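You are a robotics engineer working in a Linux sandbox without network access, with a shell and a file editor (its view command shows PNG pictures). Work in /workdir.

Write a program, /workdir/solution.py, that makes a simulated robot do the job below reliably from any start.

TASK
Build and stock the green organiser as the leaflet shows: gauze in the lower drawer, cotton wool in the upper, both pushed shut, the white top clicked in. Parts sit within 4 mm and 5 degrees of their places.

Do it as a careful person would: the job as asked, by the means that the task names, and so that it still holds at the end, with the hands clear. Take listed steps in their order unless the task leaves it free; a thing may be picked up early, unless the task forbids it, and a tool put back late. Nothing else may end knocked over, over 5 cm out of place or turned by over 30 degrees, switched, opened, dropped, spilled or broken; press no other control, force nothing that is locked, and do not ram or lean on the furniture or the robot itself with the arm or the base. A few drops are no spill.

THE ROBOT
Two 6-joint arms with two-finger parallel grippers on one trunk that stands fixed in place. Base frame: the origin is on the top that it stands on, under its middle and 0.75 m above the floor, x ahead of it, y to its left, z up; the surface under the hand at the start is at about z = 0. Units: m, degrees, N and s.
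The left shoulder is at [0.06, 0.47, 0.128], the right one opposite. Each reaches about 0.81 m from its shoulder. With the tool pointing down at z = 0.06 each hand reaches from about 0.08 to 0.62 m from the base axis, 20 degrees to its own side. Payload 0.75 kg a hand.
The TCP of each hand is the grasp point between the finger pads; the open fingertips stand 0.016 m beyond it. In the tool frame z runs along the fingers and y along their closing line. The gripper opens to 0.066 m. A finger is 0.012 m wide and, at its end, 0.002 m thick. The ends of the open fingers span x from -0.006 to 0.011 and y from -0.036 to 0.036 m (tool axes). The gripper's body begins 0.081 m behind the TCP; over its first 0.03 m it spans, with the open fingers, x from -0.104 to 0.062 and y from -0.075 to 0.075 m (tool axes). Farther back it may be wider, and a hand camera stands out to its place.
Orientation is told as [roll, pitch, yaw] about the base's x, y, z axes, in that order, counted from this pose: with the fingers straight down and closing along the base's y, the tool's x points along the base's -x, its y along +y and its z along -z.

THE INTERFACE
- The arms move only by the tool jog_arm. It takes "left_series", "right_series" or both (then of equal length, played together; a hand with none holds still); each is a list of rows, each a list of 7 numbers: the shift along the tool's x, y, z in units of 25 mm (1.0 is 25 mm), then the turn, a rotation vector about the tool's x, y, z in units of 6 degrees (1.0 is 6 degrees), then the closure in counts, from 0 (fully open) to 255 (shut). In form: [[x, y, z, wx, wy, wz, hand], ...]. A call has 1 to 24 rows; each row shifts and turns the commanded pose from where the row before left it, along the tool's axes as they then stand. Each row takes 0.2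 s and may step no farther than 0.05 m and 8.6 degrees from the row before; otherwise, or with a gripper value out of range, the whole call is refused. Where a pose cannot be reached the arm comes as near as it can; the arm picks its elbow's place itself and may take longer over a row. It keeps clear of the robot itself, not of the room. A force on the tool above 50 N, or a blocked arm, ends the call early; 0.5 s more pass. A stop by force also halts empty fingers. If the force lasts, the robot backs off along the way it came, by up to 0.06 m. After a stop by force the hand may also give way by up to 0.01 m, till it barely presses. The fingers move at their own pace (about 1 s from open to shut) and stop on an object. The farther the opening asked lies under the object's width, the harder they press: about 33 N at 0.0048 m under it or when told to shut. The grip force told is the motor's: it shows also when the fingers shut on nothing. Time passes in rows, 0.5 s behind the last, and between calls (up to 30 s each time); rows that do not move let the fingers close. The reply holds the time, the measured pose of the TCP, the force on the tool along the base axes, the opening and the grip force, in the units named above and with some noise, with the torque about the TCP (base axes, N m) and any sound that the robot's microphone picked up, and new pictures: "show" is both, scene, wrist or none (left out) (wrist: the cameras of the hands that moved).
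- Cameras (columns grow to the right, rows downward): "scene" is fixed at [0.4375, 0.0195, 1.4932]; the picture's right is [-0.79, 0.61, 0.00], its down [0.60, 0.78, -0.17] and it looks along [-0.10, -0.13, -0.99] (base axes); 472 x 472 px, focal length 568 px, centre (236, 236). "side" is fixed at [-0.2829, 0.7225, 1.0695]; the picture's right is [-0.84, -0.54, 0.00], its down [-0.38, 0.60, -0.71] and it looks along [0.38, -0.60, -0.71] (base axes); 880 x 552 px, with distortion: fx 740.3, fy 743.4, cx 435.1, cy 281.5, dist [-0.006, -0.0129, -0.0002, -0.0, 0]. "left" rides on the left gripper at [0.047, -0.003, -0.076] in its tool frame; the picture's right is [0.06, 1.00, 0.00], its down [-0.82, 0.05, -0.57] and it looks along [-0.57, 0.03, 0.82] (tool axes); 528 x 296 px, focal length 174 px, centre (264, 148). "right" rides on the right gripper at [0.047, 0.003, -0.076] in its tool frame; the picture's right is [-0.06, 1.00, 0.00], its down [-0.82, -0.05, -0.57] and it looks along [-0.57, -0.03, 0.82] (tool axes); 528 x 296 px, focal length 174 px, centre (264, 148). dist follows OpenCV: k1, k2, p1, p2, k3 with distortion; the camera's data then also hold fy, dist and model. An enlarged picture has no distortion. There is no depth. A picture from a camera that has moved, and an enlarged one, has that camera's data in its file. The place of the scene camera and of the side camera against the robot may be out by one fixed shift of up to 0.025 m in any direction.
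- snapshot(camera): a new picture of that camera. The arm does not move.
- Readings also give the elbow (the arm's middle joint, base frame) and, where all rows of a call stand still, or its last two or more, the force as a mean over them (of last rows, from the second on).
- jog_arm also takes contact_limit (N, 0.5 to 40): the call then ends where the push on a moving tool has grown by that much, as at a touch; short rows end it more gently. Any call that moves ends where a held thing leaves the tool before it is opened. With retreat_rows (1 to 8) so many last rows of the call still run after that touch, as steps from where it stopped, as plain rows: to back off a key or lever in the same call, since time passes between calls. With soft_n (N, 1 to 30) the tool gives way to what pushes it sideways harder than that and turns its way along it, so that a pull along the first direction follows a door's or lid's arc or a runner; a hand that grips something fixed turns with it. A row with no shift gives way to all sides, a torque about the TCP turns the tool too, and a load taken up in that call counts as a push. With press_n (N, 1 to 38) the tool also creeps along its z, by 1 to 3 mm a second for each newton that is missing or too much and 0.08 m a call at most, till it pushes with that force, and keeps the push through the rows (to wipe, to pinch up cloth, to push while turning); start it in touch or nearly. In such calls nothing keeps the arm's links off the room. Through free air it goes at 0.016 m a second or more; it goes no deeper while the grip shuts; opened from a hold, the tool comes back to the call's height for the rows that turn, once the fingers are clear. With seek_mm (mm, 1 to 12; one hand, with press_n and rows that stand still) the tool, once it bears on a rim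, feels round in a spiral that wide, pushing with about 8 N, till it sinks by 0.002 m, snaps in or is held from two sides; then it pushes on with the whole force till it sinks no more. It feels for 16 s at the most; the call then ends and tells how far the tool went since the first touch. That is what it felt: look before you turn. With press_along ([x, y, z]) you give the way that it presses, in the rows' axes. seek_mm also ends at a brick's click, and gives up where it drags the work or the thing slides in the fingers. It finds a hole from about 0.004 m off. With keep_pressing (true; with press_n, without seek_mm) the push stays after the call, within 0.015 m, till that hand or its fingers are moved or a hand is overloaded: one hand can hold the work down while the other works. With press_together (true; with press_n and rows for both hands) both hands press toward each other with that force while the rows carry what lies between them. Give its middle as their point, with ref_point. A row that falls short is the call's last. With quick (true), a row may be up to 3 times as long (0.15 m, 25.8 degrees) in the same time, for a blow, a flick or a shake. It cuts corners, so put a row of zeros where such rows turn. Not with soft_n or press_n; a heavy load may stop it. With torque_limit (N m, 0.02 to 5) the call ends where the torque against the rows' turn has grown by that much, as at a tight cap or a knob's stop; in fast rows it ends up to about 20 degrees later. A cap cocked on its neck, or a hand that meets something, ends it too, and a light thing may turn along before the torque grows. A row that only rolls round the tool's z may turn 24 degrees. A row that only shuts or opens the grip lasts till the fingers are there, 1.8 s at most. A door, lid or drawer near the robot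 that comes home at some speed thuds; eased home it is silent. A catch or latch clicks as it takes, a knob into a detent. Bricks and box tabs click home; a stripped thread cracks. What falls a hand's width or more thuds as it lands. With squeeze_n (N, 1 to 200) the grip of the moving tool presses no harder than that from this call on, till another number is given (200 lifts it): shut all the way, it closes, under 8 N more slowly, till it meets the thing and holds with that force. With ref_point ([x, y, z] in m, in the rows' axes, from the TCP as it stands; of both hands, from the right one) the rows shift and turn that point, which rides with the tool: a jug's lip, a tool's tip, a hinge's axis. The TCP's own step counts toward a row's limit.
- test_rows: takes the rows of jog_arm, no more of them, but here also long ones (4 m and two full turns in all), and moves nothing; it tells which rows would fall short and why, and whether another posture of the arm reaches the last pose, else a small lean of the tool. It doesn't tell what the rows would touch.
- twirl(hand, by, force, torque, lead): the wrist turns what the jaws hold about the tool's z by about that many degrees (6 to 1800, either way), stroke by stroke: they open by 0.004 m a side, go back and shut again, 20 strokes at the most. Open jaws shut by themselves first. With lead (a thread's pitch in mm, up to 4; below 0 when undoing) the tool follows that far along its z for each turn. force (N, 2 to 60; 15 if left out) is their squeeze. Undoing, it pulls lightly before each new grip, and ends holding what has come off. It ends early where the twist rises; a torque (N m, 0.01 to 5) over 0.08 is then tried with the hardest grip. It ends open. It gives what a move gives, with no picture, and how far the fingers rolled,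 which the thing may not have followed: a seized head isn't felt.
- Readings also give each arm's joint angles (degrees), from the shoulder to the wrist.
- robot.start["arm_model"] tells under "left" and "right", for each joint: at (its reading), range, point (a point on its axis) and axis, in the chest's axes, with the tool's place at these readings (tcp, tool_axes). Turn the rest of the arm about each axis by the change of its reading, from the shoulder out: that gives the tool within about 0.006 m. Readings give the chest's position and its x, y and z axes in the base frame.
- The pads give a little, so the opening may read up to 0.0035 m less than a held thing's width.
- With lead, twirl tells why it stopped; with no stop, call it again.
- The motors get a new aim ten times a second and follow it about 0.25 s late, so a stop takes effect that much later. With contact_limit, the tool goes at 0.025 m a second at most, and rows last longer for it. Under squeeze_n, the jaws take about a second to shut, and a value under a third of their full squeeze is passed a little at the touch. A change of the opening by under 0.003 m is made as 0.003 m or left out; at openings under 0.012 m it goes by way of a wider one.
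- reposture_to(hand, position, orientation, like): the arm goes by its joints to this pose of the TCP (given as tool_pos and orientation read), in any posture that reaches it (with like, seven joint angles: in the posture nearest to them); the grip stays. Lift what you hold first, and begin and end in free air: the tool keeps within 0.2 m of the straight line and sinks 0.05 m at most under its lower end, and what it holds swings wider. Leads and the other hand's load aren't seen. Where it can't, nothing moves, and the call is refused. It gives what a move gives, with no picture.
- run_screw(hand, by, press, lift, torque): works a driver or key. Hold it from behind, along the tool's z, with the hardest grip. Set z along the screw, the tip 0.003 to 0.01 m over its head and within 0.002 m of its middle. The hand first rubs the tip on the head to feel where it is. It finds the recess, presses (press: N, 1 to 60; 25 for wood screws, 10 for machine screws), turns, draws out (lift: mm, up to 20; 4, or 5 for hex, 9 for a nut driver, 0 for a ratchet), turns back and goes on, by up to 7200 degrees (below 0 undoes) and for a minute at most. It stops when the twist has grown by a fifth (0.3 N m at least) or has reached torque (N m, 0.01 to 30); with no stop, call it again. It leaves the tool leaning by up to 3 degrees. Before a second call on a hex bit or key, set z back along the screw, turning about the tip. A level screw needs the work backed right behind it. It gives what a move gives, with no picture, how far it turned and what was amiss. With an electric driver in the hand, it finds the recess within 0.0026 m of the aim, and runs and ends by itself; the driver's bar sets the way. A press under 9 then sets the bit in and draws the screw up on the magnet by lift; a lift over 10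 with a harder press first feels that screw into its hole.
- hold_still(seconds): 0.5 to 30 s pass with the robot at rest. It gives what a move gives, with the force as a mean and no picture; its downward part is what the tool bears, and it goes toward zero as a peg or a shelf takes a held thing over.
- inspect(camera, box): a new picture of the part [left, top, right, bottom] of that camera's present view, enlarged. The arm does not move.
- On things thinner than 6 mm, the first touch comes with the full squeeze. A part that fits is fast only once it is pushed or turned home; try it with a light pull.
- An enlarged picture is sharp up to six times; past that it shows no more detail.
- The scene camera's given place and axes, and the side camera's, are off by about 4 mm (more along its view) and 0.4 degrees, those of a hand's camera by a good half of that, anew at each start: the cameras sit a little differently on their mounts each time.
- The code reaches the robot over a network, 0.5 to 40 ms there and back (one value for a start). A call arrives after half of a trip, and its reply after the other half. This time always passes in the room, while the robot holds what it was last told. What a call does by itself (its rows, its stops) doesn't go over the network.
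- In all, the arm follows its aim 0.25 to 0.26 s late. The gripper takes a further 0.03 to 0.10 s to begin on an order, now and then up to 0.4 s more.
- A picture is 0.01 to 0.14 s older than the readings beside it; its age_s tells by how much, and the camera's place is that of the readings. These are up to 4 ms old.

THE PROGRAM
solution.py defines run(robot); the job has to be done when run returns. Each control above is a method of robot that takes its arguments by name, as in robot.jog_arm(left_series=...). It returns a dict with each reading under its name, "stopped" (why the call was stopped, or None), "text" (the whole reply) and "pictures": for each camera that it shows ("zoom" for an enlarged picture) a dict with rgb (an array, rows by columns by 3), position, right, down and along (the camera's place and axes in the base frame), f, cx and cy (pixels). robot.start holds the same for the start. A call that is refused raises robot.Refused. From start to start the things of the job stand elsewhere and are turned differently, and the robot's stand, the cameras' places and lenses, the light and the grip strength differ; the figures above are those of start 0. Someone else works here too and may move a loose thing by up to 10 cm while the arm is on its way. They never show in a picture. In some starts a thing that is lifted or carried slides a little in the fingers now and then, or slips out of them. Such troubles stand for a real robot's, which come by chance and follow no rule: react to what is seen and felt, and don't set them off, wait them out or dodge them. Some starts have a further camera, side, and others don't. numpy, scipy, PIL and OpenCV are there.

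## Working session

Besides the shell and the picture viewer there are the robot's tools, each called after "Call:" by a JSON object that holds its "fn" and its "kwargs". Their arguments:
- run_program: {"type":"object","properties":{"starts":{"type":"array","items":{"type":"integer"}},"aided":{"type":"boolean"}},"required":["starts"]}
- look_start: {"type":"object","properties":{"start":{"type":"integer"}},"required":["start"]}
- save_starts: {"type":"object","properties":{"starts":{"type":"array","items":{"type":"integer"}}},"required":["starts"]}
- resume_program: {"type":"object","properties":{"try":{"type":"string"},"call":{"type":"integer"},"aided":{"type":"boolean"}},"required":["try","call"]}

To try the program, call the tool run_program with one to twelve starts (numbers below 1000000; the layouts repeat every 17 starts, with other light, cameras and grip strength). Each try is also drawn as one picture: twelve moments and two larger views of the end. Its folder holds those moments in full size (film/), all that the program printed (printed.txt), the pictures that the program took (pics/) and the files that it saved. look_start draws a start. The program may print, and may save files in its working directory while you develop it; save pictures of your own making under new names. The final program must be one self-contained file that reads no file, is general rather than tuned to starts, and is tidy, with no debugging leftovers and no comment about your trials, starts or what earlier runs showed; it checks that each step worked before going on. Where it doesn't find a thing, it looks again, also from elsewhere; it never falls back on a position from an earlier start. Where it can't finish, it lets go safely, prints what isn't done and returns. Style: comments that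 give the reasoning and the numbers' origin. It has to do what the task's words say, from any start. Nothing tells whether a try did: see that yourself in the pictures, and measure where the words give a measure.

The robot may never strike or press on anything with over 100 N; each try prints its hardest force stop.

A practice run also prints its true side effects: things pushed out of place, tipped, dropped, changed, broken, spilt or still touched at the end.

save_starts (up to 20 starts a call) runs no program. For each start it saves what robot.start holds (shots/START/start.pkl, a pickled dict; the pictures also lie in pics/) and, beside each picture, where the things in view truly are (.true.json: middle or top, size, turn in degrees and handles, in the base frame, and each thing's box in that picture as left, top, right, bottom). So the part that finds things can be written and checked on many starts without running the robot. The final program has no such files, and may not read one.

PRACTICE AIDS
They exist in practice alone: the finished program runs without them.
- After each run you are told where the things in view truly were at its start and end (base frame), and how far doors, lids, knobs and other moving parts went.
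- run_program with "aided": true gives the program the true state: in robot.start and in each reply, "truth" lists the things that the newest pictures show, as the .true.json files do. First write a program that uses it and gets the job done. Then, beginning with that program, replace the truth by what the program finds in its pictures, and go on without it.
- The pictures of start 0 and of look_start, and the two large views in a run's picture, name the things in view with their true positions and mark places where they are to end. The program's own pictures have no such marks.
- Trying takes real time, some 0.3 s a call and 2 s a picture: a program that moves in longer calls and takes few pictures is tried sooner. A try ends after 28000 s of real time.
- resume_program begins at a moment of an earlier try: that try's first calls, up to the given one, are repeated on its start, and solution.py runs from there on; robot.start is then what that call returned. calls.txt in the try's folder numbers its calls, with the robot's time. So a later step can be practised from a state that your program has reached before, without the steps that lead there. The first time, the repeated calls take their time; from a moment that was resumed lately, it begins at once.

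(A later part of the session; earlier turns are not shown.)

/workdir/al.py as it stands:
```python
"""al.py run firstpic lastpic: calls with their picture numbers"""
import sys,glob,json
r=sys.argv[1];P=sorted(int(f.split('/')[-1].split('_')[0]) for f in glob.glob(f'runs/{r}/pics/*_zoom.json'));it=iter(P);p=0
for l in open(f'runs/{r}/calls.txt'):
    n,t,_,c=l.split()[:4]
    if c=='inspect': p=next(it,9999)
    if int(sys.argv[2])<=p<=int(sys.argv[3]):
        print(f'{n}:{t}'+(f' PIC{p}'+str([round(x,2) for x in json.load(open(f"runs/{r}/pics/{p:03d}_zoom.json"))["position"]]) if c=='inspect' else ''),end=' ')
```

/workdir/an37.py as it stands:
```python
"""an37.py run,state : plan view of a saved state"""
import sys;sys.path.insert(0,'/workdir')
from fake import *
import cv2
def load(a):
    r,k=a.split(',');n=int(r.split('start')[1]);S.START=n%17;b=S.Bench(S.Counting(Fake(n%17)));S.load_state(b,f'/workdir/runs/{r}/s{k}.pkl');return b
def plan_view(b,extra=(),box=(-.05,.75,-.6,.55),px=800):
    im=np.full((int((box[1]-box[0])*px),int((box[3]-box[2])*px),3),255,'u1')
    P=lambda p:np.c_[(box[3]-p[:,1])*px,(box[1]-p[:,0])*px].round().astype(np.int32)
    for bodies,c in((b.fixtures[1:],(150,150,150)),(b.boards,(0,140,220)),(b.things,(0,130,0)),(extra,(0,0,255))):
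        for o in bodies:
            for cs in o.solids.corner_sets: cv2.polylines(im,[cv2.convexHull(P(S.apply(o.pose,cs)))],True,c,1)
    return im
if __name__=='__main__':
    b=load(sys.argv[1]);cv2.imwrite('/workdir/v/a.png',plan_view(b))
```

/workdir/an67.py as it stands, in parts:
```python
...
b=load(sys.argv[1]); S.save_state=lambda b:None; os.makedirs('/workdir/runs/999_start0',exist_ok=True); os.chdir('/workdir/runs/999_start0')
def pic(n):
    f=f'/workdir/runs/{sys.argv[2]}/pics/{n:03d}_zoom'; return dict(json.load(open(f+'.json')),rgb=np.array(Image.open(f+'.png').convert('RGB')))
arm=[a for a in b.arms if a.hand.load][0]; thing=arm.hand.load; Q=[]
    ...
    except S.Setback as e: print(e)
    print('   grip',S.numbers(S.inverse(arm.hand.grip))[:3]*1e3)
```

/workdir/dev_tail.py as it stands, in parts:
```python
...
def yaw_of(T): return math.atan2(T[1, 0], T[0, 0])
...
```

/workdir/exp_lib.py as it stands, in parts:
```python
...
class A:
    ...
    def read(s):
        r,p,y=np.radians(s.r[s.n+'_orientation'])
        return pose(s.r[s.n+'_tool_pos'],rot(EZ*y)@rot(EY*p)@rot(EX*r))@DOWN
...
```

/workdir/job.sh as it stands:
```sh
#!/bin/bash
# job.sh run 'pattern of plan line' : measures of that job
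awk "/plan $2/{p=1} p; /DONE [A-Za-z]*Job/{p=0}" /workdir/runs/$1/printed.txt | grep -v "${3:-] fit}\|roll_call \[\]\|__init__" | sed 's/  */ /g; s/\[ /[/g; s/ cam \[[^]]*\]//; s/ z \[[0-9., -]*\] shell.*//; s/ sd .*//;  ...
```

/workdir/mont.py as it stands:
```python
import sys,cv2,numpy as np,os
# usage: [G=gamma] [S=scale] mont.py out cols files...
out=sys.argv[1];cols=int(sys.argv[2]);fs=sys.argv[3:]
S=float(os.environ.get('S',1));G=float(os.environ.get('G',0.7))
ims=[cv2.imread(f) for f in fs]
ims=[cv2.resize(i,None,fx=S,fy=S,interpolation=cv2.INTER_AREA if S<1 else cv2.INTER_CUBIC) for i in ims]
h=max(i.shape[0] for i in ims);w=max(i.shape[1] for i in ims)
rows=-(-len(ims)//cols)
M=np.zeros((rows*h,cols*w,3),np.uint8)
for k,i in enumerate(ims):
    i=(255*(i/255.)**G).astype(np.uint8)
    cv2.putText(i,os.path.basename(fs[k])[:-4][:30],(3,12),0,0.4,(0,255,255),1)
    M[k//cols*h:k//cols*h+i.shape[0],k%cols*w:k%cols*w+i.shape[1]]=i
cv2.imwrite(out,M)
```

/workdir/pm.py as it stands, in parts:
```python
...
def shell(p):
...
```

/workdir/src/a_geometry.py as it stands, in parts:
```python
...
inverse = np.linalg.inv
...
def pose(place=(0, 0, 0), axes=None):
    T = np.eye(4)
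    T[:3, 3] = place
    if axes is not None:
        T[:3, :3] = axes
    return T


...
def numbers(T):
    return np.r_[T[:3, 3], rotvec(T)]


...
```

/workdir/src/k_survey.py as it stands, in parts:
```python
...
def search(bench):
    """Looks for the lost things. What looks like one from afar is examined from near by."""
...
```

Call:
{"fn": "resume_program", "kwargs": {"try": "031_start193", "call": 710, "aided": true}}

```text
start 193: the program ran to its end; ended at 1093 s after 3 calls; force stops 0; side effects: tidy shell is still touched; tidy spirit is still touched; picture: runs/033_start193/film.png
truly, at the start (base frame, m): green organiser shell middle [0.402, -0.008, 0.047], turned -85.0 degrees; tall long divider middle [0.39, -0.319, 0.037], turned -91.0 degrees; low long divider middle [0.329, -0.318, 0.025], turned -91.0 degrees; tall short divider middle [0.268, -0.39, 0.034], turned -91.0 degrees; low short divider middle [0.27, -0.24, 0.023], turned -91.0 degrees; low short divider middle [0.269, -0.314, 0.023], turned -91.0 degrees; surgical spirit bottle middle [0.526, -0.091, 0.052], turned 155.0 degrees; green drawer middle [0.226, 0.316, 0.022], turned -85.0 degrees; green drawer middle [0.324, 0.201, 0.022], turned -90.0 degrees; gauze pack middle [0.231, 0.047, 0.002], turned 5.0 degrees; folded cotton wool middle [0.449, 0.307, 0.014], turned -3.0 degrees; organiser top middle [0.488, -0.375, 0.009], turned 171.0 degrees; binder clip middle [0.327, -0.444, 0.389], turned -5.0 degrees; binder clip jaw middle [0.326, -0.451, 0.396], turned to -0.0 degrees (shut 0.0, open 40.0); drawer board middle [0.311, 0.263, -0.004], turned -85.0 degrees; glue stick middle [0.315, -0.528, 0.433], turned -175.0 degrees
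truly, at the end (base frame, m): green organiser shell middle [0.421, -0.028, 0.048], turned -79.0 degrees; tall long divider middle [0.451, -0.072, 0.032], turned 101.0 degrees; low long divider middle [0.406, -0.082, 0.02], turned 101.0 degrees; tall short divider middle [0.482, -0.066, 0.029], turned 11.0 degrees; low short divider middle [0.373, -0.061, 0.018], turned 11.0 degrees; low short divider middle [0.384, -0.114, 0.018], turned 11.0 degrees; surgical spirit bottle middle [0.543, -0.091, 0.056], turned 162.0 degrees; green drawer middle [0.397, 0.05, 0.066], turned -79.0 degrees; green drawer middle [0.397, 0.051, 0.016], turned -78.0 degrees; gauze pack middle [0.403, 0.053, 0.009], turned -78.0 degrees; folded cotton wool middle [0.401, 0.05, 0.06], turned -79.0 degrees; organiser top middle [0.494, -0.375, 0.009], turned 171.0 degrees; organiser leaflet middle [0.681, -0.203, 0.125], turned -85.0 degrees; divider board middle [0.401, -0.319, 0.003], turned -91.0 degrees; drawer board middle [0.311, 0.263, -0.004], turned -85.0 degrees; desk organiser middle [0.683, 0.189, 0.046], turned -85.0 degrees
truly, parts that move: binder clip jaw turns from 0 (shut) to 40 (open) degrees: -0 at the start, -0 to -0 on the way, -0 at the end; upper organiser drawer slides from 0 (shut) to 129 (open) mm: 0 at the start, 0 to 0 on the way, 0 at the end; lower organiser drawer slides from 0 (shut) to 129 (open) mm: 1.5 at the start, 1.5 to 1.5 on the way, 1.5 at the end
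```

```bash
cd /workdir; head -8 runs/033_start193/printed.txt | cut -c1-400; ls runs/033_start193/pics; S=1 python3 mont.py v/a.png 2 runs/033_start193/pics/*{scene,right}.png
```

```text
green organiser shell [0.421, -0.028, 0.048] -79.0 0
surgical spirit bottle [0.543, -0.091, 0.056] 162.0 13
green drawer [0.397, 0.05, 0.066] -79.0 0
green drawer [0.397, 0.051, 0.016] -78.0 0
{'left_tool_pos': [0.411, 0.0922, 0.2564], 'left_orientation': [10.7, 2.8, -175.7], 'left_gripper_width': 0.0658, 'right_tool_pos': [0.5341, -0.1039, 0.1231], 'right_orientation': [4.0, -33.8, 99.2], 'right_gripper_width': 0.0273}
[1021s c0] end


764_scene.json
764_scene.png
765_left.json
765_left.png
766_right.json
766_right.png
```

View /workdir/v/a.png

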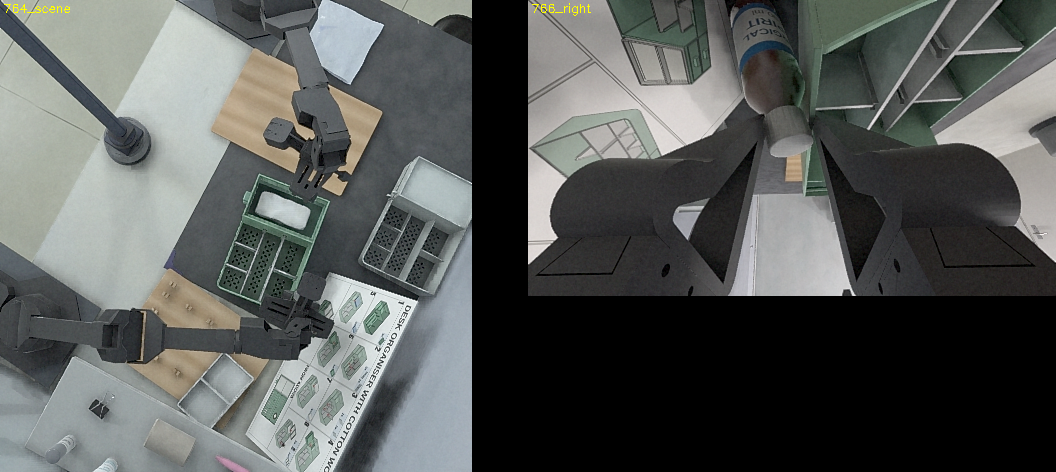

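```bash
cd /workdir && cat src/e_body.py | sed -n 1,50p; ./job.sh 032_start193 'DrawerJob' | cut -c1-200 | head -12; ls runs/032_start193/s*.pkl | xargs -n1 basename | tr '\n' ' '; python3 al.py 031_start193 425 508
```

```text
# --------------------------------------------------------------------------------------
# The robot's body. Joints: waist, shoulder, elbow, forearm roll, wrist pitch, wrist spin.
# --------------------------------------------------------------------------------------

def hinge(axis, angles, offset=(0, 0, 0)):
    """Poses shifted by `offset` and then turned about y or z by each of the angles."""
    i, j = {"y": (2, 0), "z": (0, 1)}[axis]
    T = np.tile(pose(offset), (*np.shape(angles), 1, 1))
    T[..., i, i] = T[..., j, j] = np.cos(angles)
    T[..., j, i] = np.sin(angles)
    T[..., i, j] = -T[..., j, i]
    return T


class Chain:
    """An arm's kinematics, with the lengths taken from the robot's own description.
    Its methods work on single poses and on arrays of them."""

    def __init__(self, model, chest):
        points = np.array(model["point"])
        self.shoulder = points[1] + chest
        upper = points[3] - points[1]
        ahead = np.cross(model["axis"][1], EZ)
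        self.upper = norm(upper)
        self.crank = math.atan2(upper @ ahead, upper[2]) - model["at"][1] * DEG   # the upper arm is L-shaped
        self.fore = norm(points[5] - points[3])
        self.hand = norm(model["tcp"] - points[5])

    def frames(self, q):
        """Poses of the upper arm, the forearm and the tool; z runs along each."""
        q = np.moveaxis(np.asarray(q, float), -1, 0)
        upper = hinge("z", q[0], self.shoulder) @ hinge("y", q[1])
        fore = upper @ hinge("y", q[2], self.upper * np.array([math.sin(self.crank), 0, math.cos(self.crank)]))
        tool = fore @ hinge("z", q[3], self.fore * EZ) @ hinge("y", q[4]) @ hinge("z", q[5], self.hand * EZ)
        return upper, fore, tool

    def tool(self, q):
        return self.frames(q)[2]

    def joints(self, T):
        """The elbow-up solution for a tool pose. Out of reach, the elbow comes out straight."""
        x, y, z = np.moveaxis(T[..., :3, 3] - self.hand * T[..., :3, 2] - self.shoulder, -1, 0)
        out = np.hypot(x, y)
        cosine = (out ** 2 + z ** 2 - self.upper ** 2 - self.fore ** 2) / (2 * self.upper * self.fore)
        bend = np.arccos(np.clip(cosine, -1, 1))
        lean = np.arctan2(out, z) - np.arctan2(self.fore * np.sin(bend), self.upper + self.fore * np.cos(bend))
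        waist = np.arctan2(y, x)
        rest = np.swapaxes(hinge("z", waist) @ hinge("y", lean + bend), -1, -2) @ T
c351] plan DrawerJob lower drawer left cost [0.49] z [0. 0.17 -0.98]
c351] plan SetAside upper drawer left cost [0.66] z [0. 0.34 -0.94]
c353] plan SetAside upper drawer left cost [0.6] z [-0. -0.5 -0.87]
c363] take ('width', 0.0022, 33.1) 11.4s
c370] do DONE SetAside upper drawer 31.9s
c370] plan DrawerJob lower drawer left cost [0.49] z [0. 0.17 -0.98]
c370] plan SetAside gauze right cost [3.02] z [-0. -0.34 -0.94]
c372] plan SetAside gauze right cost [3.02] z [-0. -0.34 -0.94]
c385] take ('width', 0.0537, 3.9) 21.4s
c393] do DONE SetAside gauze 50.0s
c393] plan DrawerJob lower drawer left cost [0.49] z [0. 0.17 -0.98]
c405] take ('width', 0.0022, 32.8) 12.6s
s068.pkl s078.pkl s121.pkl s135.pkl s171.pkl s184.pkl s225.pkl s238.pkl s277.pkl s290.pkl s351.pkl s353.pkl s363.pkl s370.pkl s372.pkl s385.pkl s393.pkl s405.pkl s448.pkl s469.pkl s479.pkl s502.pkl s513.pkl s547.pkl s567.pkl s576.pkl s590.pkl s597.pkl s620.pkl s630.pkl s686.pkl s699.pkl s739.pkl 383:638.9 PIC425[0.08, -0.15, 0.12] 384:639.0 PIC426[0.13, 0.08, 0.22] 385:642.3 386:642.4 PIC428[0.08, -0.15, 0.12] 387:642.4 PIC429[0.13, 0.08, 0.12] 388:645.5 PIC430[0.08, -0.15, 0.12] 389:645.5 PIC431[0.13, 0.08, 0.12] 390:647.0 391:647.0 PIC433[0.08, -0.15, 0.12] 392:647.0 PIC434[0.14, 0.08, 0.1] 393:650.3 PIC435[0.08, -0.15, 0.12] 394:650.3 PIC436[0.14, 0.08, 0.1] 395:651.4 396:652.3 397:653.3 398:654.2 399:655.1 400:656.1 401:657.0 402:657.9 403:659.7 404:659.7 PIC446[0.09, -0.15, 0.12] 405:659.7 PIC447[0.16, 0.08, 0.09] 406:663.0 PIC448[0.09, -0.15, 0.12] 407:663.0 PIC449[0.16, 0.08, 0.09] 408:664.4 409:664.5 PIC451[0.09, -0.15, 0.12] 410:664.5 PIC452[0.15, 0.08, 0.1] 411:667.9 PIC453[0.09, -0.15, 0.12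] 412:668.0 PIC455[0.14, 0.08, 0.1] 413:669.0 414:669.9 415:670.0 PIC458[0.09, -0.15, 0.12] 416:670.0 PIC459[0.15, 0.08, 0.1] 417:673.4 PIC460[0.09, -0.15, 0.12] 418:673.4 PIC461[0.15, 0.08, 0.1] 419:675.2 420:676.2 421:677.1 422:678.0 423:679.0 424:679.9 425:681.8 426:681.9 PIC469[0.09, -0.15, 0.12] 427:681.9 PIC470[0.16, 0.08, 0.09] 428:685.3 PIC471[0.09, -0.15, 0.12] 429:685.3 PIC472[0.16, 0.08, 0.09] 430:686.8 431:686.8 PIC474[0.09, -0.15, 0.12] 432:686.8 PIC475[0.15, 0.08, 0.1] 433:690.4 PIC476[0.09, -0.15, 0.12] 434:690.4 PIC477[0.15, 0.08, 0.1] 435:691.5 436:691.5 PIC479[0.09, -0.15, 0.12] 437:691.5 PIC480[0.15, 0.08, 0.1] 438:695.1 PIC481[0.09, -0.15, 0.12] 439:695.1 PIC482[0.15, 0.08, 0.1] 440:696.2 441:697.9 442:698.0 PIC485[0.09, -0.15, 0.12] 443:698.0 PIC486[0.16, 0.08, 0.1] 444:701.4 PIC487[0.09, -0.15, 0.12] 445:701.4 PIC488[0.16, 0.08, 0.1] 446:702.9 447:702.9 PIC490[0.09, -0.15, 0.12] 448:703.0 PIC491[0.15, 0.08, 0.1] 449:706.6 PIC492[0.09, -0.15, 0.12] 450:706.6 PIC494[0.15, 0.08, 0.1] 451:708.5 452:709.4 453:711.4 454:711.4 PIC498[0.09, -0.15, 0.12] 455:711.4 PIC499[0.17, 0.07, 0.1] 456:714.9 PIC500[0.09, -0.15, 0.12] 457:715.0 PIC501[0.17, 0.07, 0.1] 458:716.4 459:716.5 PIC503[0.09, -0.15, 0.12] 460:716.5 PIC504[0.15, 0.07, 0.1] 461:720.2 PIC505[0.09, -0.15, 0.12] 462:720.2 PIC506[0.15, 0.07, 0.1] 463:721.9 464:721.9 PIC508[0.41, -0.19, 1.47] 465:725.1 466:727.0 
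```

```bash
cd /workdir && sed -n 50,102p src/e_body.py; timeout 500 python3 an67.py 032_start193,405 031_start193 428 433 446 451 458 469 2>&1 | cut -c1-200 | sed 's/sd \[.*//; s/^\[[^]]*\]//' | tr -s ' ' | grep -v grip
```

```text
        rest = np.swapaxes(hinge("z", waist) @ hinge("y", lean + bend), -1, -2) @ T
        return np.stack([waist, lean - self.crank, bend + self.crank, np.arctan2(rest[..., 1, 2], rest[..., 0, 2]),
                         np.arccos(np.clip(rest[..., 2, 2], -1, 1)), np.arctan2(rest[..., 2, 1], -rest[..., 2, 0])], -1)

    def eased(self, T):
        """The pose, leaned about the TCP by up to 8 degrees if that is needed to keep the elbow bent."""
        wrist = T[:3, 3] - self.hand * T[:3, 2] - self.shoulder
        excess = norm(wrist) - 0.975 * (self.upper + self.fore)
        if excess < 0:
            return T
        axis = np.cross(T[:3, 2], unit(wrist))
        return pose(T[:3, 3], rot(unit(axis) * min(excess / self.hand / norm(axis), 8 * DEG)) @ T[:3, :3])


# The links as solids (mm, in the frames that Chain.frames gives), measured from enlarged pictures.
# The round shafts and the bulge at the elbow were measured by touch; they take more room than pictures show.
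BULGE = np.vstack([ring(r, side * y, 12) for r, y in ((39, 43), (29, 65), (9, 76)) for side in (-1, 1)])[:, [0, 2, 1]]
UPPER_ARM = solids_mm(box((-20, 20), (-52, 52), (-20, 60)), drum(25, 60, 300), box((28, 72), (-48, 48), (280, 320)),
                      BULGE + (28, 0, 300))
FOREARM = solids_mm(box((-18, 18), (-55, 55), (-15, 50)), drum(27, 50, 200), drum(47, 200, 255), drum(35, 255, 320))
OUTRIGGER = solids_mm(box((-118, -62), (-27, 27), (-145, -95)), box((-62, -42), (-27, 27), (-140, -118)))
PALM = solids_mm(box((-38, 20), (-76, 76), (-108, -78)), box((20, 62), (-14, 14), (-104, -72)),
                 box((-42, 20), (-25, 25), (-135, -108)), box((-30, 30), (-25, 25), (-215, -135)))
PEDESTAL = solids_mm(drum(105, -140, -50), drum(65, -50, 25))
MAST = solids_mm(np.vstack([ring(58, -10, 12), ring(58, 60, 12), ring(45, 125, 12) - (8, 0, 0)]),
                 np.vstack([ring(35, 125, 8) - (14, 0, 0), ring(35, 580, 8) - (170, 0, 0)]))
TIP = 16 * MM            # the fingertips stand this far beyond the TCP


@lru_cache(maxsize=None)
def fingers(opening_mm):
    blade = np.vstack([box((-6, 6), (0, 2.4), (TIP / MM,)), box((-22, 22), (0, 24), (-40,))])
    root = np.array([(x, y, z) for x, z in ((22, -40), (33, -56), (33, -62), (25, -85), (-38, -85), (-22, -40)) for y in (0, 24)])
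    return solids_mm(*[(part + (0, opening_mm / 2, 0)) * (1, side, 1) for part in (blade, root) for side in (-1, 1)])


# Postures that are used, in degrees: a little inside the joints' ranges, and away from where a small step of
# the tool takes a large one of the joints. That is the straight elbow, the straight wrist and the wrist
# above the shoulder, which is told by a seventh number: the shoulder's angle plus half the elbow's.
LOWEST, HIGHEST = np.array([[-170, -95, 32, -168, 14, -168, 14], [170, 67, 165, 168, 123, 168, 180]]) * DEG
EASE = np.array([20, 12, 35, 40, 30, 25, 10]) * DEG


def strain(q):
    """0 for easy postures, rising toward the ends of the ranges, infinite beyond them."""
    q = np.concatenate([q, q[..., 1:2] + q[..., 2:3] / 2], -1)
    room = np.minimum(q - LOWEST, HIGHEST - q) / EASE
    return np.where(room.min(-1) < 0, np.inf, (np.clip(1 - room, 0, 1) ** 2).sum(-1))


def sweep(a, b):
    """About how far the parts of the arm travel between two postures (m)."""
    return np.linalg.norm((np.asarray(a) - b) * (0.55, 0.55, 0.4, 0.22, 0.22, 0.12), axis=-1)
 fit 001 shell: 0-14 match 0.57 sup 18 ev 164 d [ 0. -0.09 0.04 -0. 0.01 0.01] 
 fit 002 shell*: 0-14 match 0.57 sup 17 ev 164 d [-0. -0.08 0.04 0. 0.01 0.01] 
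 fit 003 lower drawer: 0-14 match 0.73 sup 49 ev 127 d [-4.37 -0.94 2.07 -0.07 0.38 -0.38] 
 measure [ -75.85 -164. 25.85 0.77 0.28 -0.46] cam [ 0.43 -2.97 -0.16 -0.08 -0.05 0.42] 3.3s
 fit 004 shell: 0-14 match 0.57 sup 13 ev 176 d [-0.11 0.13 -0. 0.01 0.03 0.04] 
 fit 005 shell*: 0-14 match 0.57 sup 13 ev 176 d [-0.11 0.14 -0. 0.02 0.03 0.04] 
 fit 006 lower drawer: 0-14 match 0.70 sup 46 ev 149 d [-0.76 0.1 -1.08 -0.13 0.3 0.23] 
 measure [ -73.78 -153.82 6.41 0.27 0.12 -0.19] cam [ 1.17 -2.63 -0.09 0.1 0.01 0.34] 3.5s
 fit 007 shell: 0-14 match 0.57 sup 14 ev 171 d [ 1.74 2.3 0.15 -0.06 -0.02 0.07] 
 fit 008 shell*: 0-14 match 0.57 sup 15 ev 172 d [ 1.74 2.35 0.15 -0.05 -0.02 0.07] 
 fit 009 lower drawer: 0-14 match 0.70 sup 46 ev 151 d [-1.4 -0.48 0.04 0.39 0.19 0.26] 
 fit 010 lower drawer*: 0-14 match 0.69 sup 46 ev 151 d [-1.41 -0.46 0.03 0.4 0.18 0.26] 
 measure [ -74.95 -144.18 1.57 0.32 0.07 -0.43] cam [ 1.07 -3.29 0.24 0.09 -0.11 0.2 ] 4.2s
Traceback (most recent call last):
 File "/workdir/an67.py", line 19, in <module>
 Q[:]=[pic(n+k) for k in range(4)]
 ~~~^^^^^
 File "/workdir/an67.py", line 11, in pic
 f=f'/workdir/runs/{sys.argv[2]}/pics/{n:03d}_zoom'; return dict(json.load(open(f+'.json')),rgb=np.array(Image.open(f+'.png').convert('RGB')))
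 ~~~~^^^^^^^^^^^
FileNotFoundError: [Errno 2] No such file or directory: '/workdir/runs/031_start193/pics/454_zoom.json'
```

```bash
cd /workdir && python3 - <<'E'
s=open('an67.py').read()
s=s.replace("Q[:]=[pic(n+k) for k in range(4)]","Q[:]=[pic(m) for m in range(n,n+6) if os.path.exists(f'/workdir/runs/{sys.argv[2]}/pics/{m:03d}_zoom.json')][:4]")
s=s.replace("    print('   grip',S.numbers(S.inverse(arm.hand.grip))[:3]*1e3)\n","    print('  ',n,'grip',S.numbers(S.inverse(arm.hand.grip))[:3]*1e3,'shell',b.shell.pose[:3,3]*1e3,round(S.yaw_of(b.shell.pose)/S.DEG,1))\n")
open('an67.py','w').write(s)
E
cat > rw.sh <<'E'
#!/bin/bash
timeout 550 python3 /workdir/an67.py "$@" 2>&1 | cut -c1-200 | sed 's/sd \[.*//; s/^\[[^]]*\]//' | tr -s ' '
E
chmod +x rw.sh; ./rw.sh 032_start193,405 031_start193 428 433 446 451 458 469 474 479 485 490 498 503 | grep -v -E 'fit' | paste - -
```

```text
 measure [ -75.85 -164. 25.85 0.77 0.28 -0.46] cam [ 0.43 -2.97 -0.16 -0.08 -0.05 0.42] 3.4s	 428 grip [-44.91 -3.39 34.75] shell [396.85 -6.28 -7.6 ] -82.8
 measure [ -73.78 -153.82 6.41 0.27 0.12 -0.19] cam [ 1.17 -2.63 -0.09 0.1 0.01 0.34] 3.5s	 433 grip [-44.82 -3.93 34.31] shell [397.65 -5.86 -7.89] -82.8
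 measure [ -74.95 -144.18 1.57 0.32 0.07 -0.43] cam [ 1.07 -3.29 0.24 0.09 -0.11 0.2 ] 4.2s	 446 grip [-44.76 -3.51 34.19] shell [399.92 -8.19 -7.18] -82.9
 measure [ -76.65 -154.17 5.36 -0.13 0.43 0.31] cam [ 1.15 -3.58 0.22 0.11 -0.11 0.17] 3.5s	 451 grip [-44.87 -3.79 34.35] shell [400.13 -8.53 -7.17] -82.9
 measure [ -72.62 -153.91 6.89 0.02 -0.45 0.08] cam [ 1.83 -2.82 0.03 0.25 -0.07 0.21] 4.3s	 458 grip [-44.82 -4.37 34.13] shell [400.98 -7.57 -7.62] -82.9
 measure [ -75.63 -144.03 1.2 0.49 0.21 -1.12] cam [ 1.49 -3.48 0.43 0.19 -0.13 0.13] 4.2s	 469 grip [-44.8 -3.75 34. ] shell [403.44 -10.05 -6.99] -82.6
 measure [ -80.39 -155.42 3.21 0.54 1.11 -1.26] cam [ 1.36 -3.67 0.52 0.21 -0.13 0.15] 3.6s	 474 grip [-44.9 -3.94 34.26] shell [403.43 -10.31 -6.88] -82.6
 measure [ -74.19 -153.04 5.09 0.84 -0.63 -0.54] cam [ 2.15 -2.91 0.56 0.3 -0.09 0.25] 4.4s	 479 grip [-44.8 -4.52 34.05] shell [404.45 -9.27 -7.06] -82.5
 measure [ -76. -143.52 1.58 0.35 -0.02 -1.12] cam [ 1.56 -3.29 0.57 0.21 -0.18 0.06] 4.2s	 485 grip [-44.8 -3.83 33.92] shell [407.06 -12.16 -6.79] -82.0
 measure [ -77.37 -154.19 3.98 0.99 -0.47 -0.96] cam [ 1.58 -3.57 0.69 0.25 -0.17 0.04] 4.3s	 490 grip [-44.9 -3.92 34.08] shell [407.03 -12.53 -6.68] -82.0
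 measure [ -72.08 -148.3 1.5 -0.25 0.12 0.19] cam [-0.48 -3.46 0.46 0.22 -0.2 0.04] 3.9s	 498 grip [-44.86 -2.1 33.96] shell [411.12 -14.15 -6.79] -82.9
 measure [ -73.87 -159.27 5.73 -0.29 0.3 0.88] cam [-0.4 -3.67 0.28 0.21 -0.24 -0.02] 4.0s	 503 grip [-44.89 -2.07 34.01] shell [411.22 -14.43 -6.97] -83.0
```

```bash
cd /workdir && RAW=1 S=1.25 python3 sf.py 999_start0 7 9 && python3 - <<'E'
import cv2,numpy as np
im=cv2.imread('/workdir/v/a.png');h=im.shape[0]//4
cv2.imwrite('/workdir/v/a.png',np.vstack([im[:h],im[2*h:3*h]]))
E
grep -n "DRAWER\b.*=\|^FLOOR\|DRAWER_X.*=" -A2 src/c_models.py | head -20; sed -n '/^def shell_/,/^SHELL/p' src/c_models.py
```

```text
9:FLOOR, FRONT, RIM = 2.2, 42.5, 99.6      # heights of the floor, the front wall and the tall walls
10-INSIDE_Y = 73.4                          # inner faces of the front and back walls
11-BAY_LEFT, BAY_RIGHT = -117.4, -31.3      # inner faces of the drawers' bay
--
20:DRAWER_X, DRAWER_Y, DRAWER_Z = 41.9, 74.7, 39.0   # half width, half length and height
21-TOP_X, TOP_Y, TOP_Z = 42.3, 72.55, 16.4           # likewise
22-
--
116:SHELL, DRAWER, TOP, BOTTLE, COTTON = make_shell(), make_drawer(), make_top(), make_bottle(), make_cotton()
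117-GAUZE = Shape([box((-24.2, 24.2), (-52.4, 52.4), (0, 19.6))], "label", rounded=True)
118-
```

View /workdir/v/a.png

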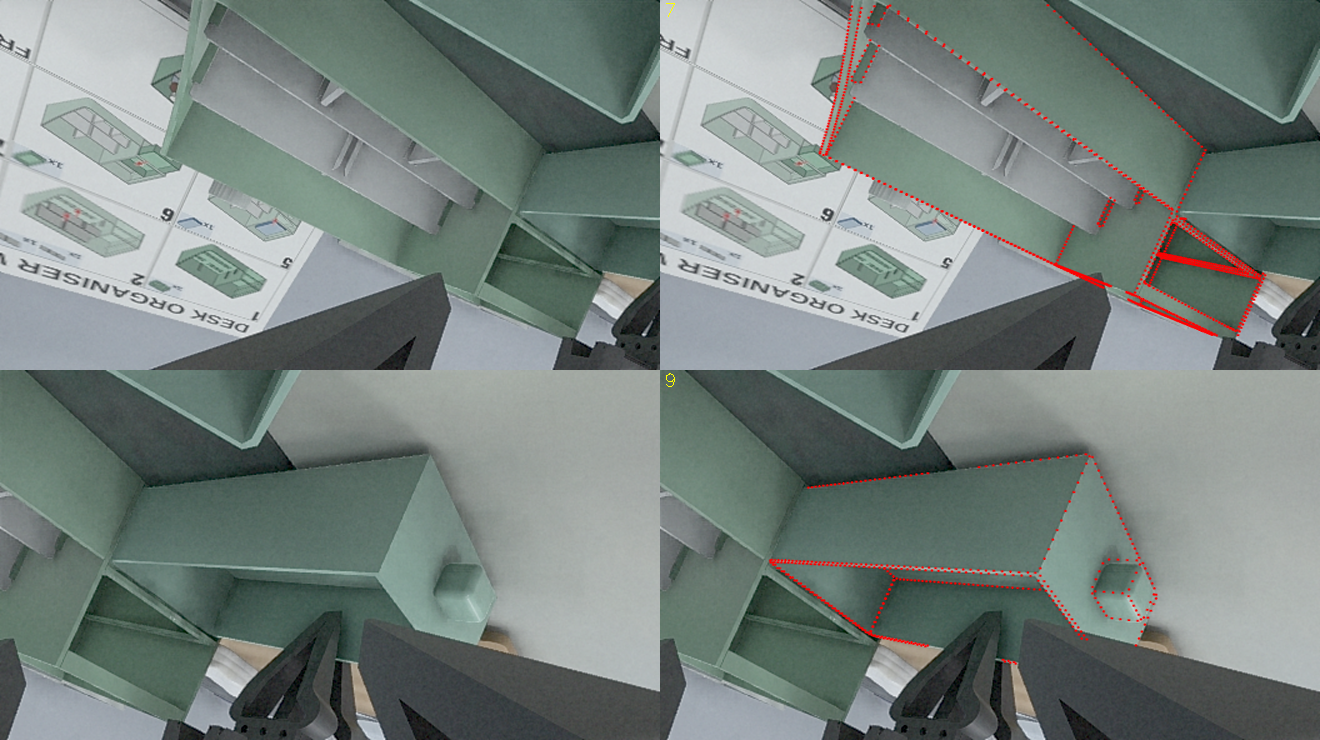

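```bash
cd /workdir && cat > an70.py <<'E'
import sys,glob,re,numpy as np
E=[]
for run in sorted(sum((glob.glob(f'runs/{r}_*') for r in sys.argv[1:]),[])):
    cur=None;out=[]
    for l in open(run+'/printed.txt'):
        if m:=re.search(r'plan (\w+) (\w+)',l): cur=m.group(2) if m.group(1)=='DrawerJob' else None;ys=[];es=[]
        if cur and (m:=re.search(r'measure \[([^]]*)\]',l)):
            v=np.array(m.group(1).split(),float);ys.append(round(v[1]+150.7))
            if m:=re.search(r'ERR \[([^]]*)\]',l): es.append(np.array(m.group(1).split(),float))
        if cur and 'reach_for' in l:
            if (np.diff(ys)<-3).any(): print(run[5:],cur,ys,np.round(es[1:4],1).tolist())
            if len(es)>2:E.append((cur=='lower',*es[1],ys[2]))
            cur=None
E=np.array(E)
for k in(1,0): print(k,(E[:,0]==k).sum(),E[E[:,0]==k].mean(0).round(2),E[E[:,0]==k].std(0).round(2))
E
python3 an70.py 026 027 030 032
```

```text
026_start114 lower [-15, -12, -3, -13, -8, -1, 4, -15, -3, 9, 27, 48, 48] [[-1.1, -1.1, -0.4], [-0.8, -0.9, -0.6], [-0.8, -0.0, -0.8]]
026_start136 upper [-10, -15, -3, 14, 43, 91, 91] [[-0.8, -2.8, 0.8], [-0.7, -2.2, 0.6], [-0.8, -2.3, 0.4]]
026_start144 upper [-12, -16, -1, -4, 12, 45, 91, 91] [[-1.5, -1.0, 0.4], [-1.6, -1.6, 0.3], [-1.4, -1.1, 0.0]]
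027_start155 upper [-10, -17, -4, 11, 42, 91, 92] [[-1.1, 1.2, -1.3], [0.0, 0.7, -1.3], [-1.0, 0.8, -1.1]]
027_start157 lower [-15, -16, -2, 7, -5, -3, 9, 34, 50, 51] [[1.0, -0.2, -0.8], [0.4, 0.3, -1.3], [2.8, -2.8, -0.9]]
027_start157 upper [-13, -11, -3, 7, -4, -2, 9, 40, 88, 88] [[-0.9, 1.4, 0.0], [-2.4, 1.0, -0.6], [-3.1, 1.8, -0.9]]
027_start166 lower [-12, -13, 0, -2, 7, -5, 6, -6, -6, -3, 8, 38, 69, 69] [[-1.0, 0.6, -0.6], [-1.4, 1.8, -1.1], [-1.7, 1.8, -1.2]]
027_start168 lower [-15, -12, -1, 8, -6, -2, 8, 30, 49, 50] [[3.6, -0.8, -1.8], [2.9, 0.1, -1.8], [2.5, -0.4, -1.2]]
030_start170 upper [-12, -12, -3, -6, -4, 2, -6, 9, 41, 91, 91] [[0.7, -0.7, -0.2], [0.5, -0.1, -0.4], [0.3, -1.4, -1.0]]
030_start171 upper [-12, -17, -2, 12, 41, 91, 92] [[-0.7, -0.3, -0.6], [-1.4, 0.1, -0.5], [-1.4, -0.1, -0.5]]
032_start189 lower [-17, -14, -3, 7, -4, -5, 8, 34, 52, 52] [[1.7, -1.3, -0.3], [1.3, -0.7, -0.5], [-0.2, -1.6, -0.8]]
1 33 [ 1.   -0.46  0.02 -0.73 -2.48] [0.   1.74 1.29 0.55 0.99]
0 33 [ 0.   -1.12  0.14 -0.76 -2.76] [0.   1.2  1.61 0.8  1.02]
```

```bash
cd /workdir && cat > an71.py <<'E'
import sys,glob,re,numpy as np
np.set_printoptions(precision=1,suppress=True,linewidth=200)
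R={'lower':[],'upper':[]}
for run in sorted(sum((glob.glob(f'runs/{r}_*') for r in sys.argv[1:]),[])):
    cur=None;out=[]
    for l in open(run+'/printed.txt'):
        if m:=re.search(r'plan (\w+) (\w+)',l): cur=m.group(2) if m.group(1)=='DrawerJob' else None;ys=[];d=0
        if cur and (m:=re.search(r'fit \d+ shell.* d \[([^]]*)\]',l)): d=np.array(m.group(1).split(),float)
        if cur and (m:=re.search(r'measure \[([^]]*)\]',l)):
            v=np.array(m.group(1).split(),float);m=re.search(r'ERR \[([^]]*)\]',l);e=np.array(m.group(1).split(),float) if m else np.zeros(3)
            ys.append((v[1]+150.7,v[1]+150.7-e[1],d[1]-d[5]*1.3,v[0]+74.35-e[0],v[2]-e[2],v[3],v[5]))
        if cur and 'reach_for' in l:
            y=[y for y in ys if y[0]>1.5]
            if y: R[cur].append((y[0],run[5:],y[-3][2] if len(y)>2 else 0,y[-2][2] if len(y)>1 else 0))
            cur=None
for k,v in R.items():
    v.sort();print(k,'depths',np.array([x[0][0] for x in v]),'\n pushed',np.array([x[0][2] for x in v]),'\n later',np.array([x[2] for x in v]),'\n last',np.array([x[3] for x in v]))
    for x in v[:7]: print('  ',x[1],np.array(x[0]))
E
python3 an71.py 026 027 030 032
```

```text
lower depths [ 4.3  6.9  7.3  7.4  7.7  8.2  8.6  8.9  9.2  9.3  9.9  9.9 10.2 10.2 10.6 10.9 10.9 11.  11.2 11.2 11.3 11.4 11.4 11.5 11.6 11.8 12.  12.  12.3 12.5 12.7 12.7 12.8] 
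 pushed [ 7.6  3.1  5.2  2.4  3.8  2.8  1.   2.4  1.6  1.7  0.7  0.9  0.8  1.5  0.5  2.9  1.5  0.5  0.5  0.2  0.5  0.   0.3  0.1  0.1  0.2  0.1  0.6  0.3  0.7 -0.  -0.7  0.1] 
 later [-0.   0.1  0.3  0.   0.3 -0.3  0.1  0.7  0.1 -0.1 -0.1 -0.  -0.2  0.2 -0.2 -0.1  0.9 -0.1  1.2  0.   0.  -0.1 -0.2 -0.2  0.1 -0.  -0.1  0.   0.1 -0.1 -0.1 -1.4  0.3] 
 last [ 0.4 -0.   0.9 -0.   0.7 -0.1  0.   1.1  0.1 -0.3 -0.  -0.  -0.1  0.9  0.2 -0.   0.4 -0.1  0.  -0.  -0.1  0.2 -0.4  0.2 -0.1 -0.   0.1 -0.1  0.3  0.1 -0.1  1.3 -0. ]
   026_start114 [4.3 0.2 7.6 7.6 4.  0.  0.1]
   032_start189 [6.9 8.6 3.1 0.4 3.  0.4 1.1]
   027_start166 [ 7.3  5.1  5.2  0.   3.2  0.7 -0.6]
   027_start157 [ 7.4 10.2  2.4 -2.1  3.   0.5  0.6]
   027_start168 [ 7.7  8.1  3.8 -0.3  4.9  0.3  1. ]
   026_start137 [8.2 8.4 2.8 2.5 4.  0.1 0.2]
   030_start175 [ 8.6  9.   1.  -0.5  3.8  0.5  0.1]
upper depths [ 2.   6.6  9.4  9.5  9.6  9.6  9.9 10.  10.  10.3 10.3 10.4 10.4 10.9 10.9 11.1 11.1 11.1 11.2 11.2 11.3 11.3 11.6 11.7 11.9 11.9 12.  12.  12.  12.  12.1 13.3 14.2] 
 pushed [ 1.1  2.2  0.2  1.6  0.5  0.5  0.1  1.4  0.8  0.   0.9  0.5  0.3 -0.1 -0.  -0.1  0.4  0.   0.7  0.  -0.1  0.   0.7  0.2 -0.2  0.6 -0.  -0.1  0.1 -0.1  0.1  0.3  0.3] 
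 later [-0.1 -0.4  0.4 -0.4 -0.5 -0.  -0.1  0.   0.   0.  -0.1 -0.2 -0.  -0.  -0.1  0.1  0.2  0.  -0.2  0.1  0.  -0.2  0.1  0.2  0.1 -0.2  0.   0.1  0.   0.2 -0.1  0.2 -0. ] 
 last [-0.   1.  -0.1  0.3  1.   0.3 -1.  -0.2  1.9 -0.1  0.1 -0.1  0.1 -0.  -0.1  0.   0.2  0.   0.   0.1  0.  -0.1 -0.2 -0.2 -0.  -0.1  0.1  0.1 -0.1 -0.1 -0.1  0.  -0.1]
   030_start170 [ 2.  -0.9  1.1  4.9 48.2 -1.7 -0.3]
   027_start157 [ 6.6  4.8  2.2  0.7 47.   0.2 -0.7]
   030_start182 [ 9.4 10.1  0.2  1.6 46.8  0.1 -0.1]
   026_start137 [ 9.5  8.3  1.6  2.5 48.   0.1  0.3]
   027_start166 [ 9.6 10.6  0.5  1.3 47.2  0.1  0.3]
   032_start189 [ 9.6 10.5  0.5 -0.2 47.8  0.  -0.1]
   030_start179 [ 9.9  5.8  0.1  1.8 47.5  0.5  0.1]
```

```bash
cd /workdir && ls runs/030_start171/s*.pkl | xargs -n1 basename | tr '\n' ' '; ./job.sh 030_start171 DrawerJob | head -4 | cut -c1-150; P=runs/031_start188/pics; S=0.6 python3 mont.py v/a.png 4 $(for n in 373 376 395 397 403 410 415 420 425 433 448 453 460 466 471 484; do echo $P/${n}_zoom.png; done)
```

```text
s079.pkl s089.pkl s129.pkl s140.pkl s178.pkl s188.pkl s227.pkl s240.pkl s275.pkl s285.pkl s316.pkl s328.pkl s366.pkl s386.pkl s395.pkl s420.pkl s430.pkl s465.pkl s484.pkl s495.pkl s515.pkl s525.pkl s571.pkl s582.pkl s620.pkl c316] plan DrawerJob lower drawer left cost [0.56] z [0. 0.34 -0.94]
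c328] take ('width', 0.0019, 31.5) 24.9s
c339] [-74.7 -166.23 117.91 0.04 -0.28 0.29] ERR [-0.13 0.15 -0.96] yaw 0.3 tilt 0
c344] [-74.66 -164.88 32.03 0.12 -0.02 0.25] ERR [-1.04 -0.49 -0.49] yaw 0.2 tilt 0
```

View /workdir/v/a.png

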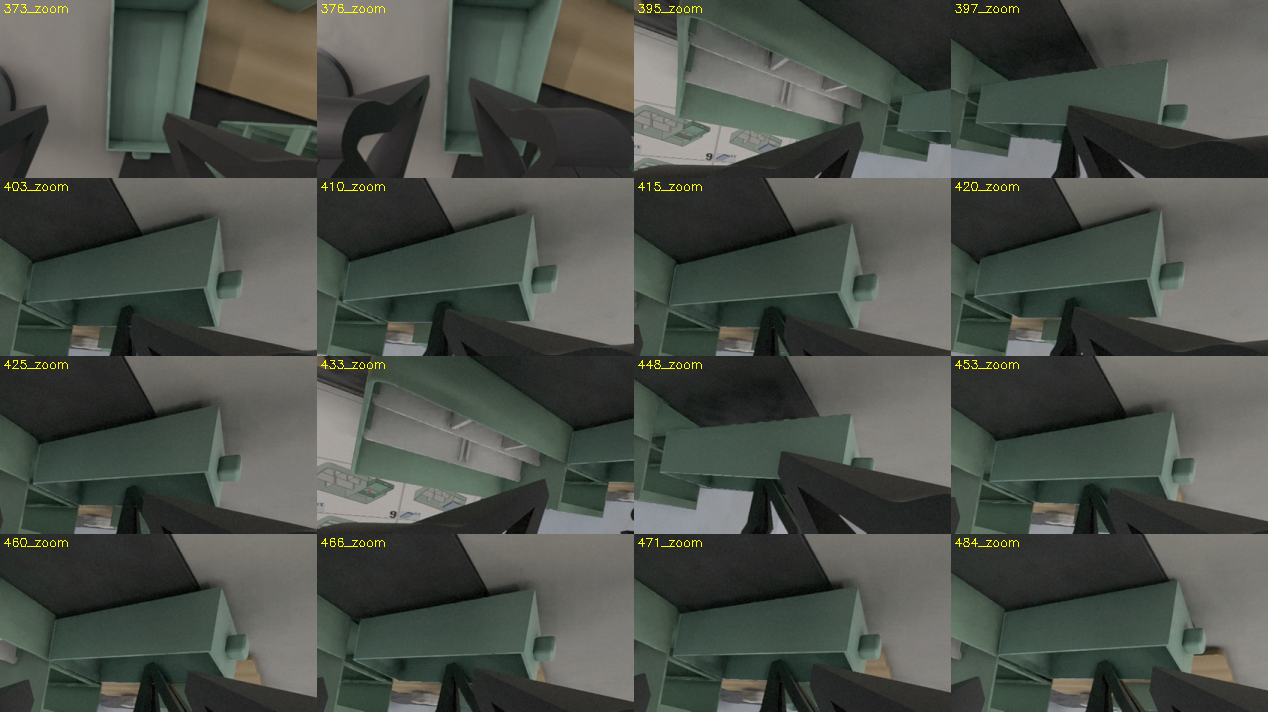

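```bash
cd /workdir && cat > an72.py <<'E'
import sys,glob,re,numpy as np
np.set_printoptions(precision=1,suppress=True,linewidth=200)
R={}
for run in sorted(sum((glob.glob(f'runs/{r}_*') for r in sys.argv[1:]),[])):
    cur=None;out=[]
    for l in open(run+'/printed.txt'):
        if m:=re.search(r'plan (\w+) (\w+).* x \[([^]]*)\]',l): cur=m.group(2) if m.group(1)=='DrawerJob' else None;ys=[];d=0;gx=float(m.group(3).split()[1])
        if cur and (m:=re.search(r'fit \d+ shell\*?: (\S+) .*sup (\d+).* d \[([^]]*)\]',l)): d=np.array(m.group(3).split(),float);sup=int(m.group(2))*(m.group(1)=='0-14')
        if cur and (m:=re.search(r'measure \[([^]]*)\]',l)):
            v=np.array(m.group(1).split(),float);m=re.search(r'ERR \[([^]]*)\]',l);e=np.array(m.group(1).split(),float) if m else np.zeros(3)
            ys.append((v[1]+150.7,e[0],d[1]-d[5]*1.3,sup,v[0]+74.35-v[5]*1.3))
        if cur and 'reach_for' in l:
            y=[y for y in ys if y[0]>1.5];h=[y for y in ys if y[0]<=1.5]
            if y: R.setdefault((cur,'away' if gx>0 else 'toward'),[]).append((h[-1][1],y[0][2],h[-1][3],y[-1][4]))
            cur=None
for k,v in sorted(R.items()):
    v=np.array(v);print(k,len(v),'errx',v[:,0].mean().round(2),v[:,0].std().round(2),'in-slot x',v[:,3].mean().round(2),v[:,3].std().round(2),'\n pushed',np.sort(v[:,1]),'\n sup',np.sort(v[:,2]).astype(int))
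E
python3 an72.py 026 027 030 032
```

```text
('lower', 'away') 4 errx -1.48 0.52 in-slot x 0.02 0.63 
 pushed [0.3 0.5 1.7 2.8] 
 sup [ 0  0  0 41]
('lower', 'toward') 29 errx -0.28 1.71 in-slot x 0.22 0.67 
 pushed [-0.7 -0.   0.   0.1  0.1  0.1  0.1  0.2  0.2  0.3  0.5  0.5  0.5  0.6  0.7  0.7  0.8  0.9  1.   1.5  1.5  1.6  2.4  2.4  2.9  3.1  3.8  5.2  7.6] 
 sup [ 0  0  0  0  0  0  0  0  0  0  0  0  0  0  0  0  0  0  0  0  0  0  0  0 12 15 18 18 36]
('upper', 'away') 11 errx -0.81 1.06 in-slot x 0.62 0.69 
 pushed [-0.2 -0.1 -0.   0.   0.   0.1  0.5  0.5  1.1  1.4  1.6] 
 sup [0 0 0 0 0 0 0 0 0 0 0]
('upper', 'toward') 22 errx -1.42 1.2 in-slot x 0.55 0.59 
 pushed [-0.1 -0.1 -0.1 -0.1 -0.   0.   0.   0.1  0.1  0.2  0.2  0.3  0.3  0.3  0.4  0.5  0.6  0.7  0.7  0.8  0.9  2.2] 
 sup [ 0  0  0  0  0  0  0  0  0  0  0  0  0  0  0  0  0  0  0  0  0 14]
```

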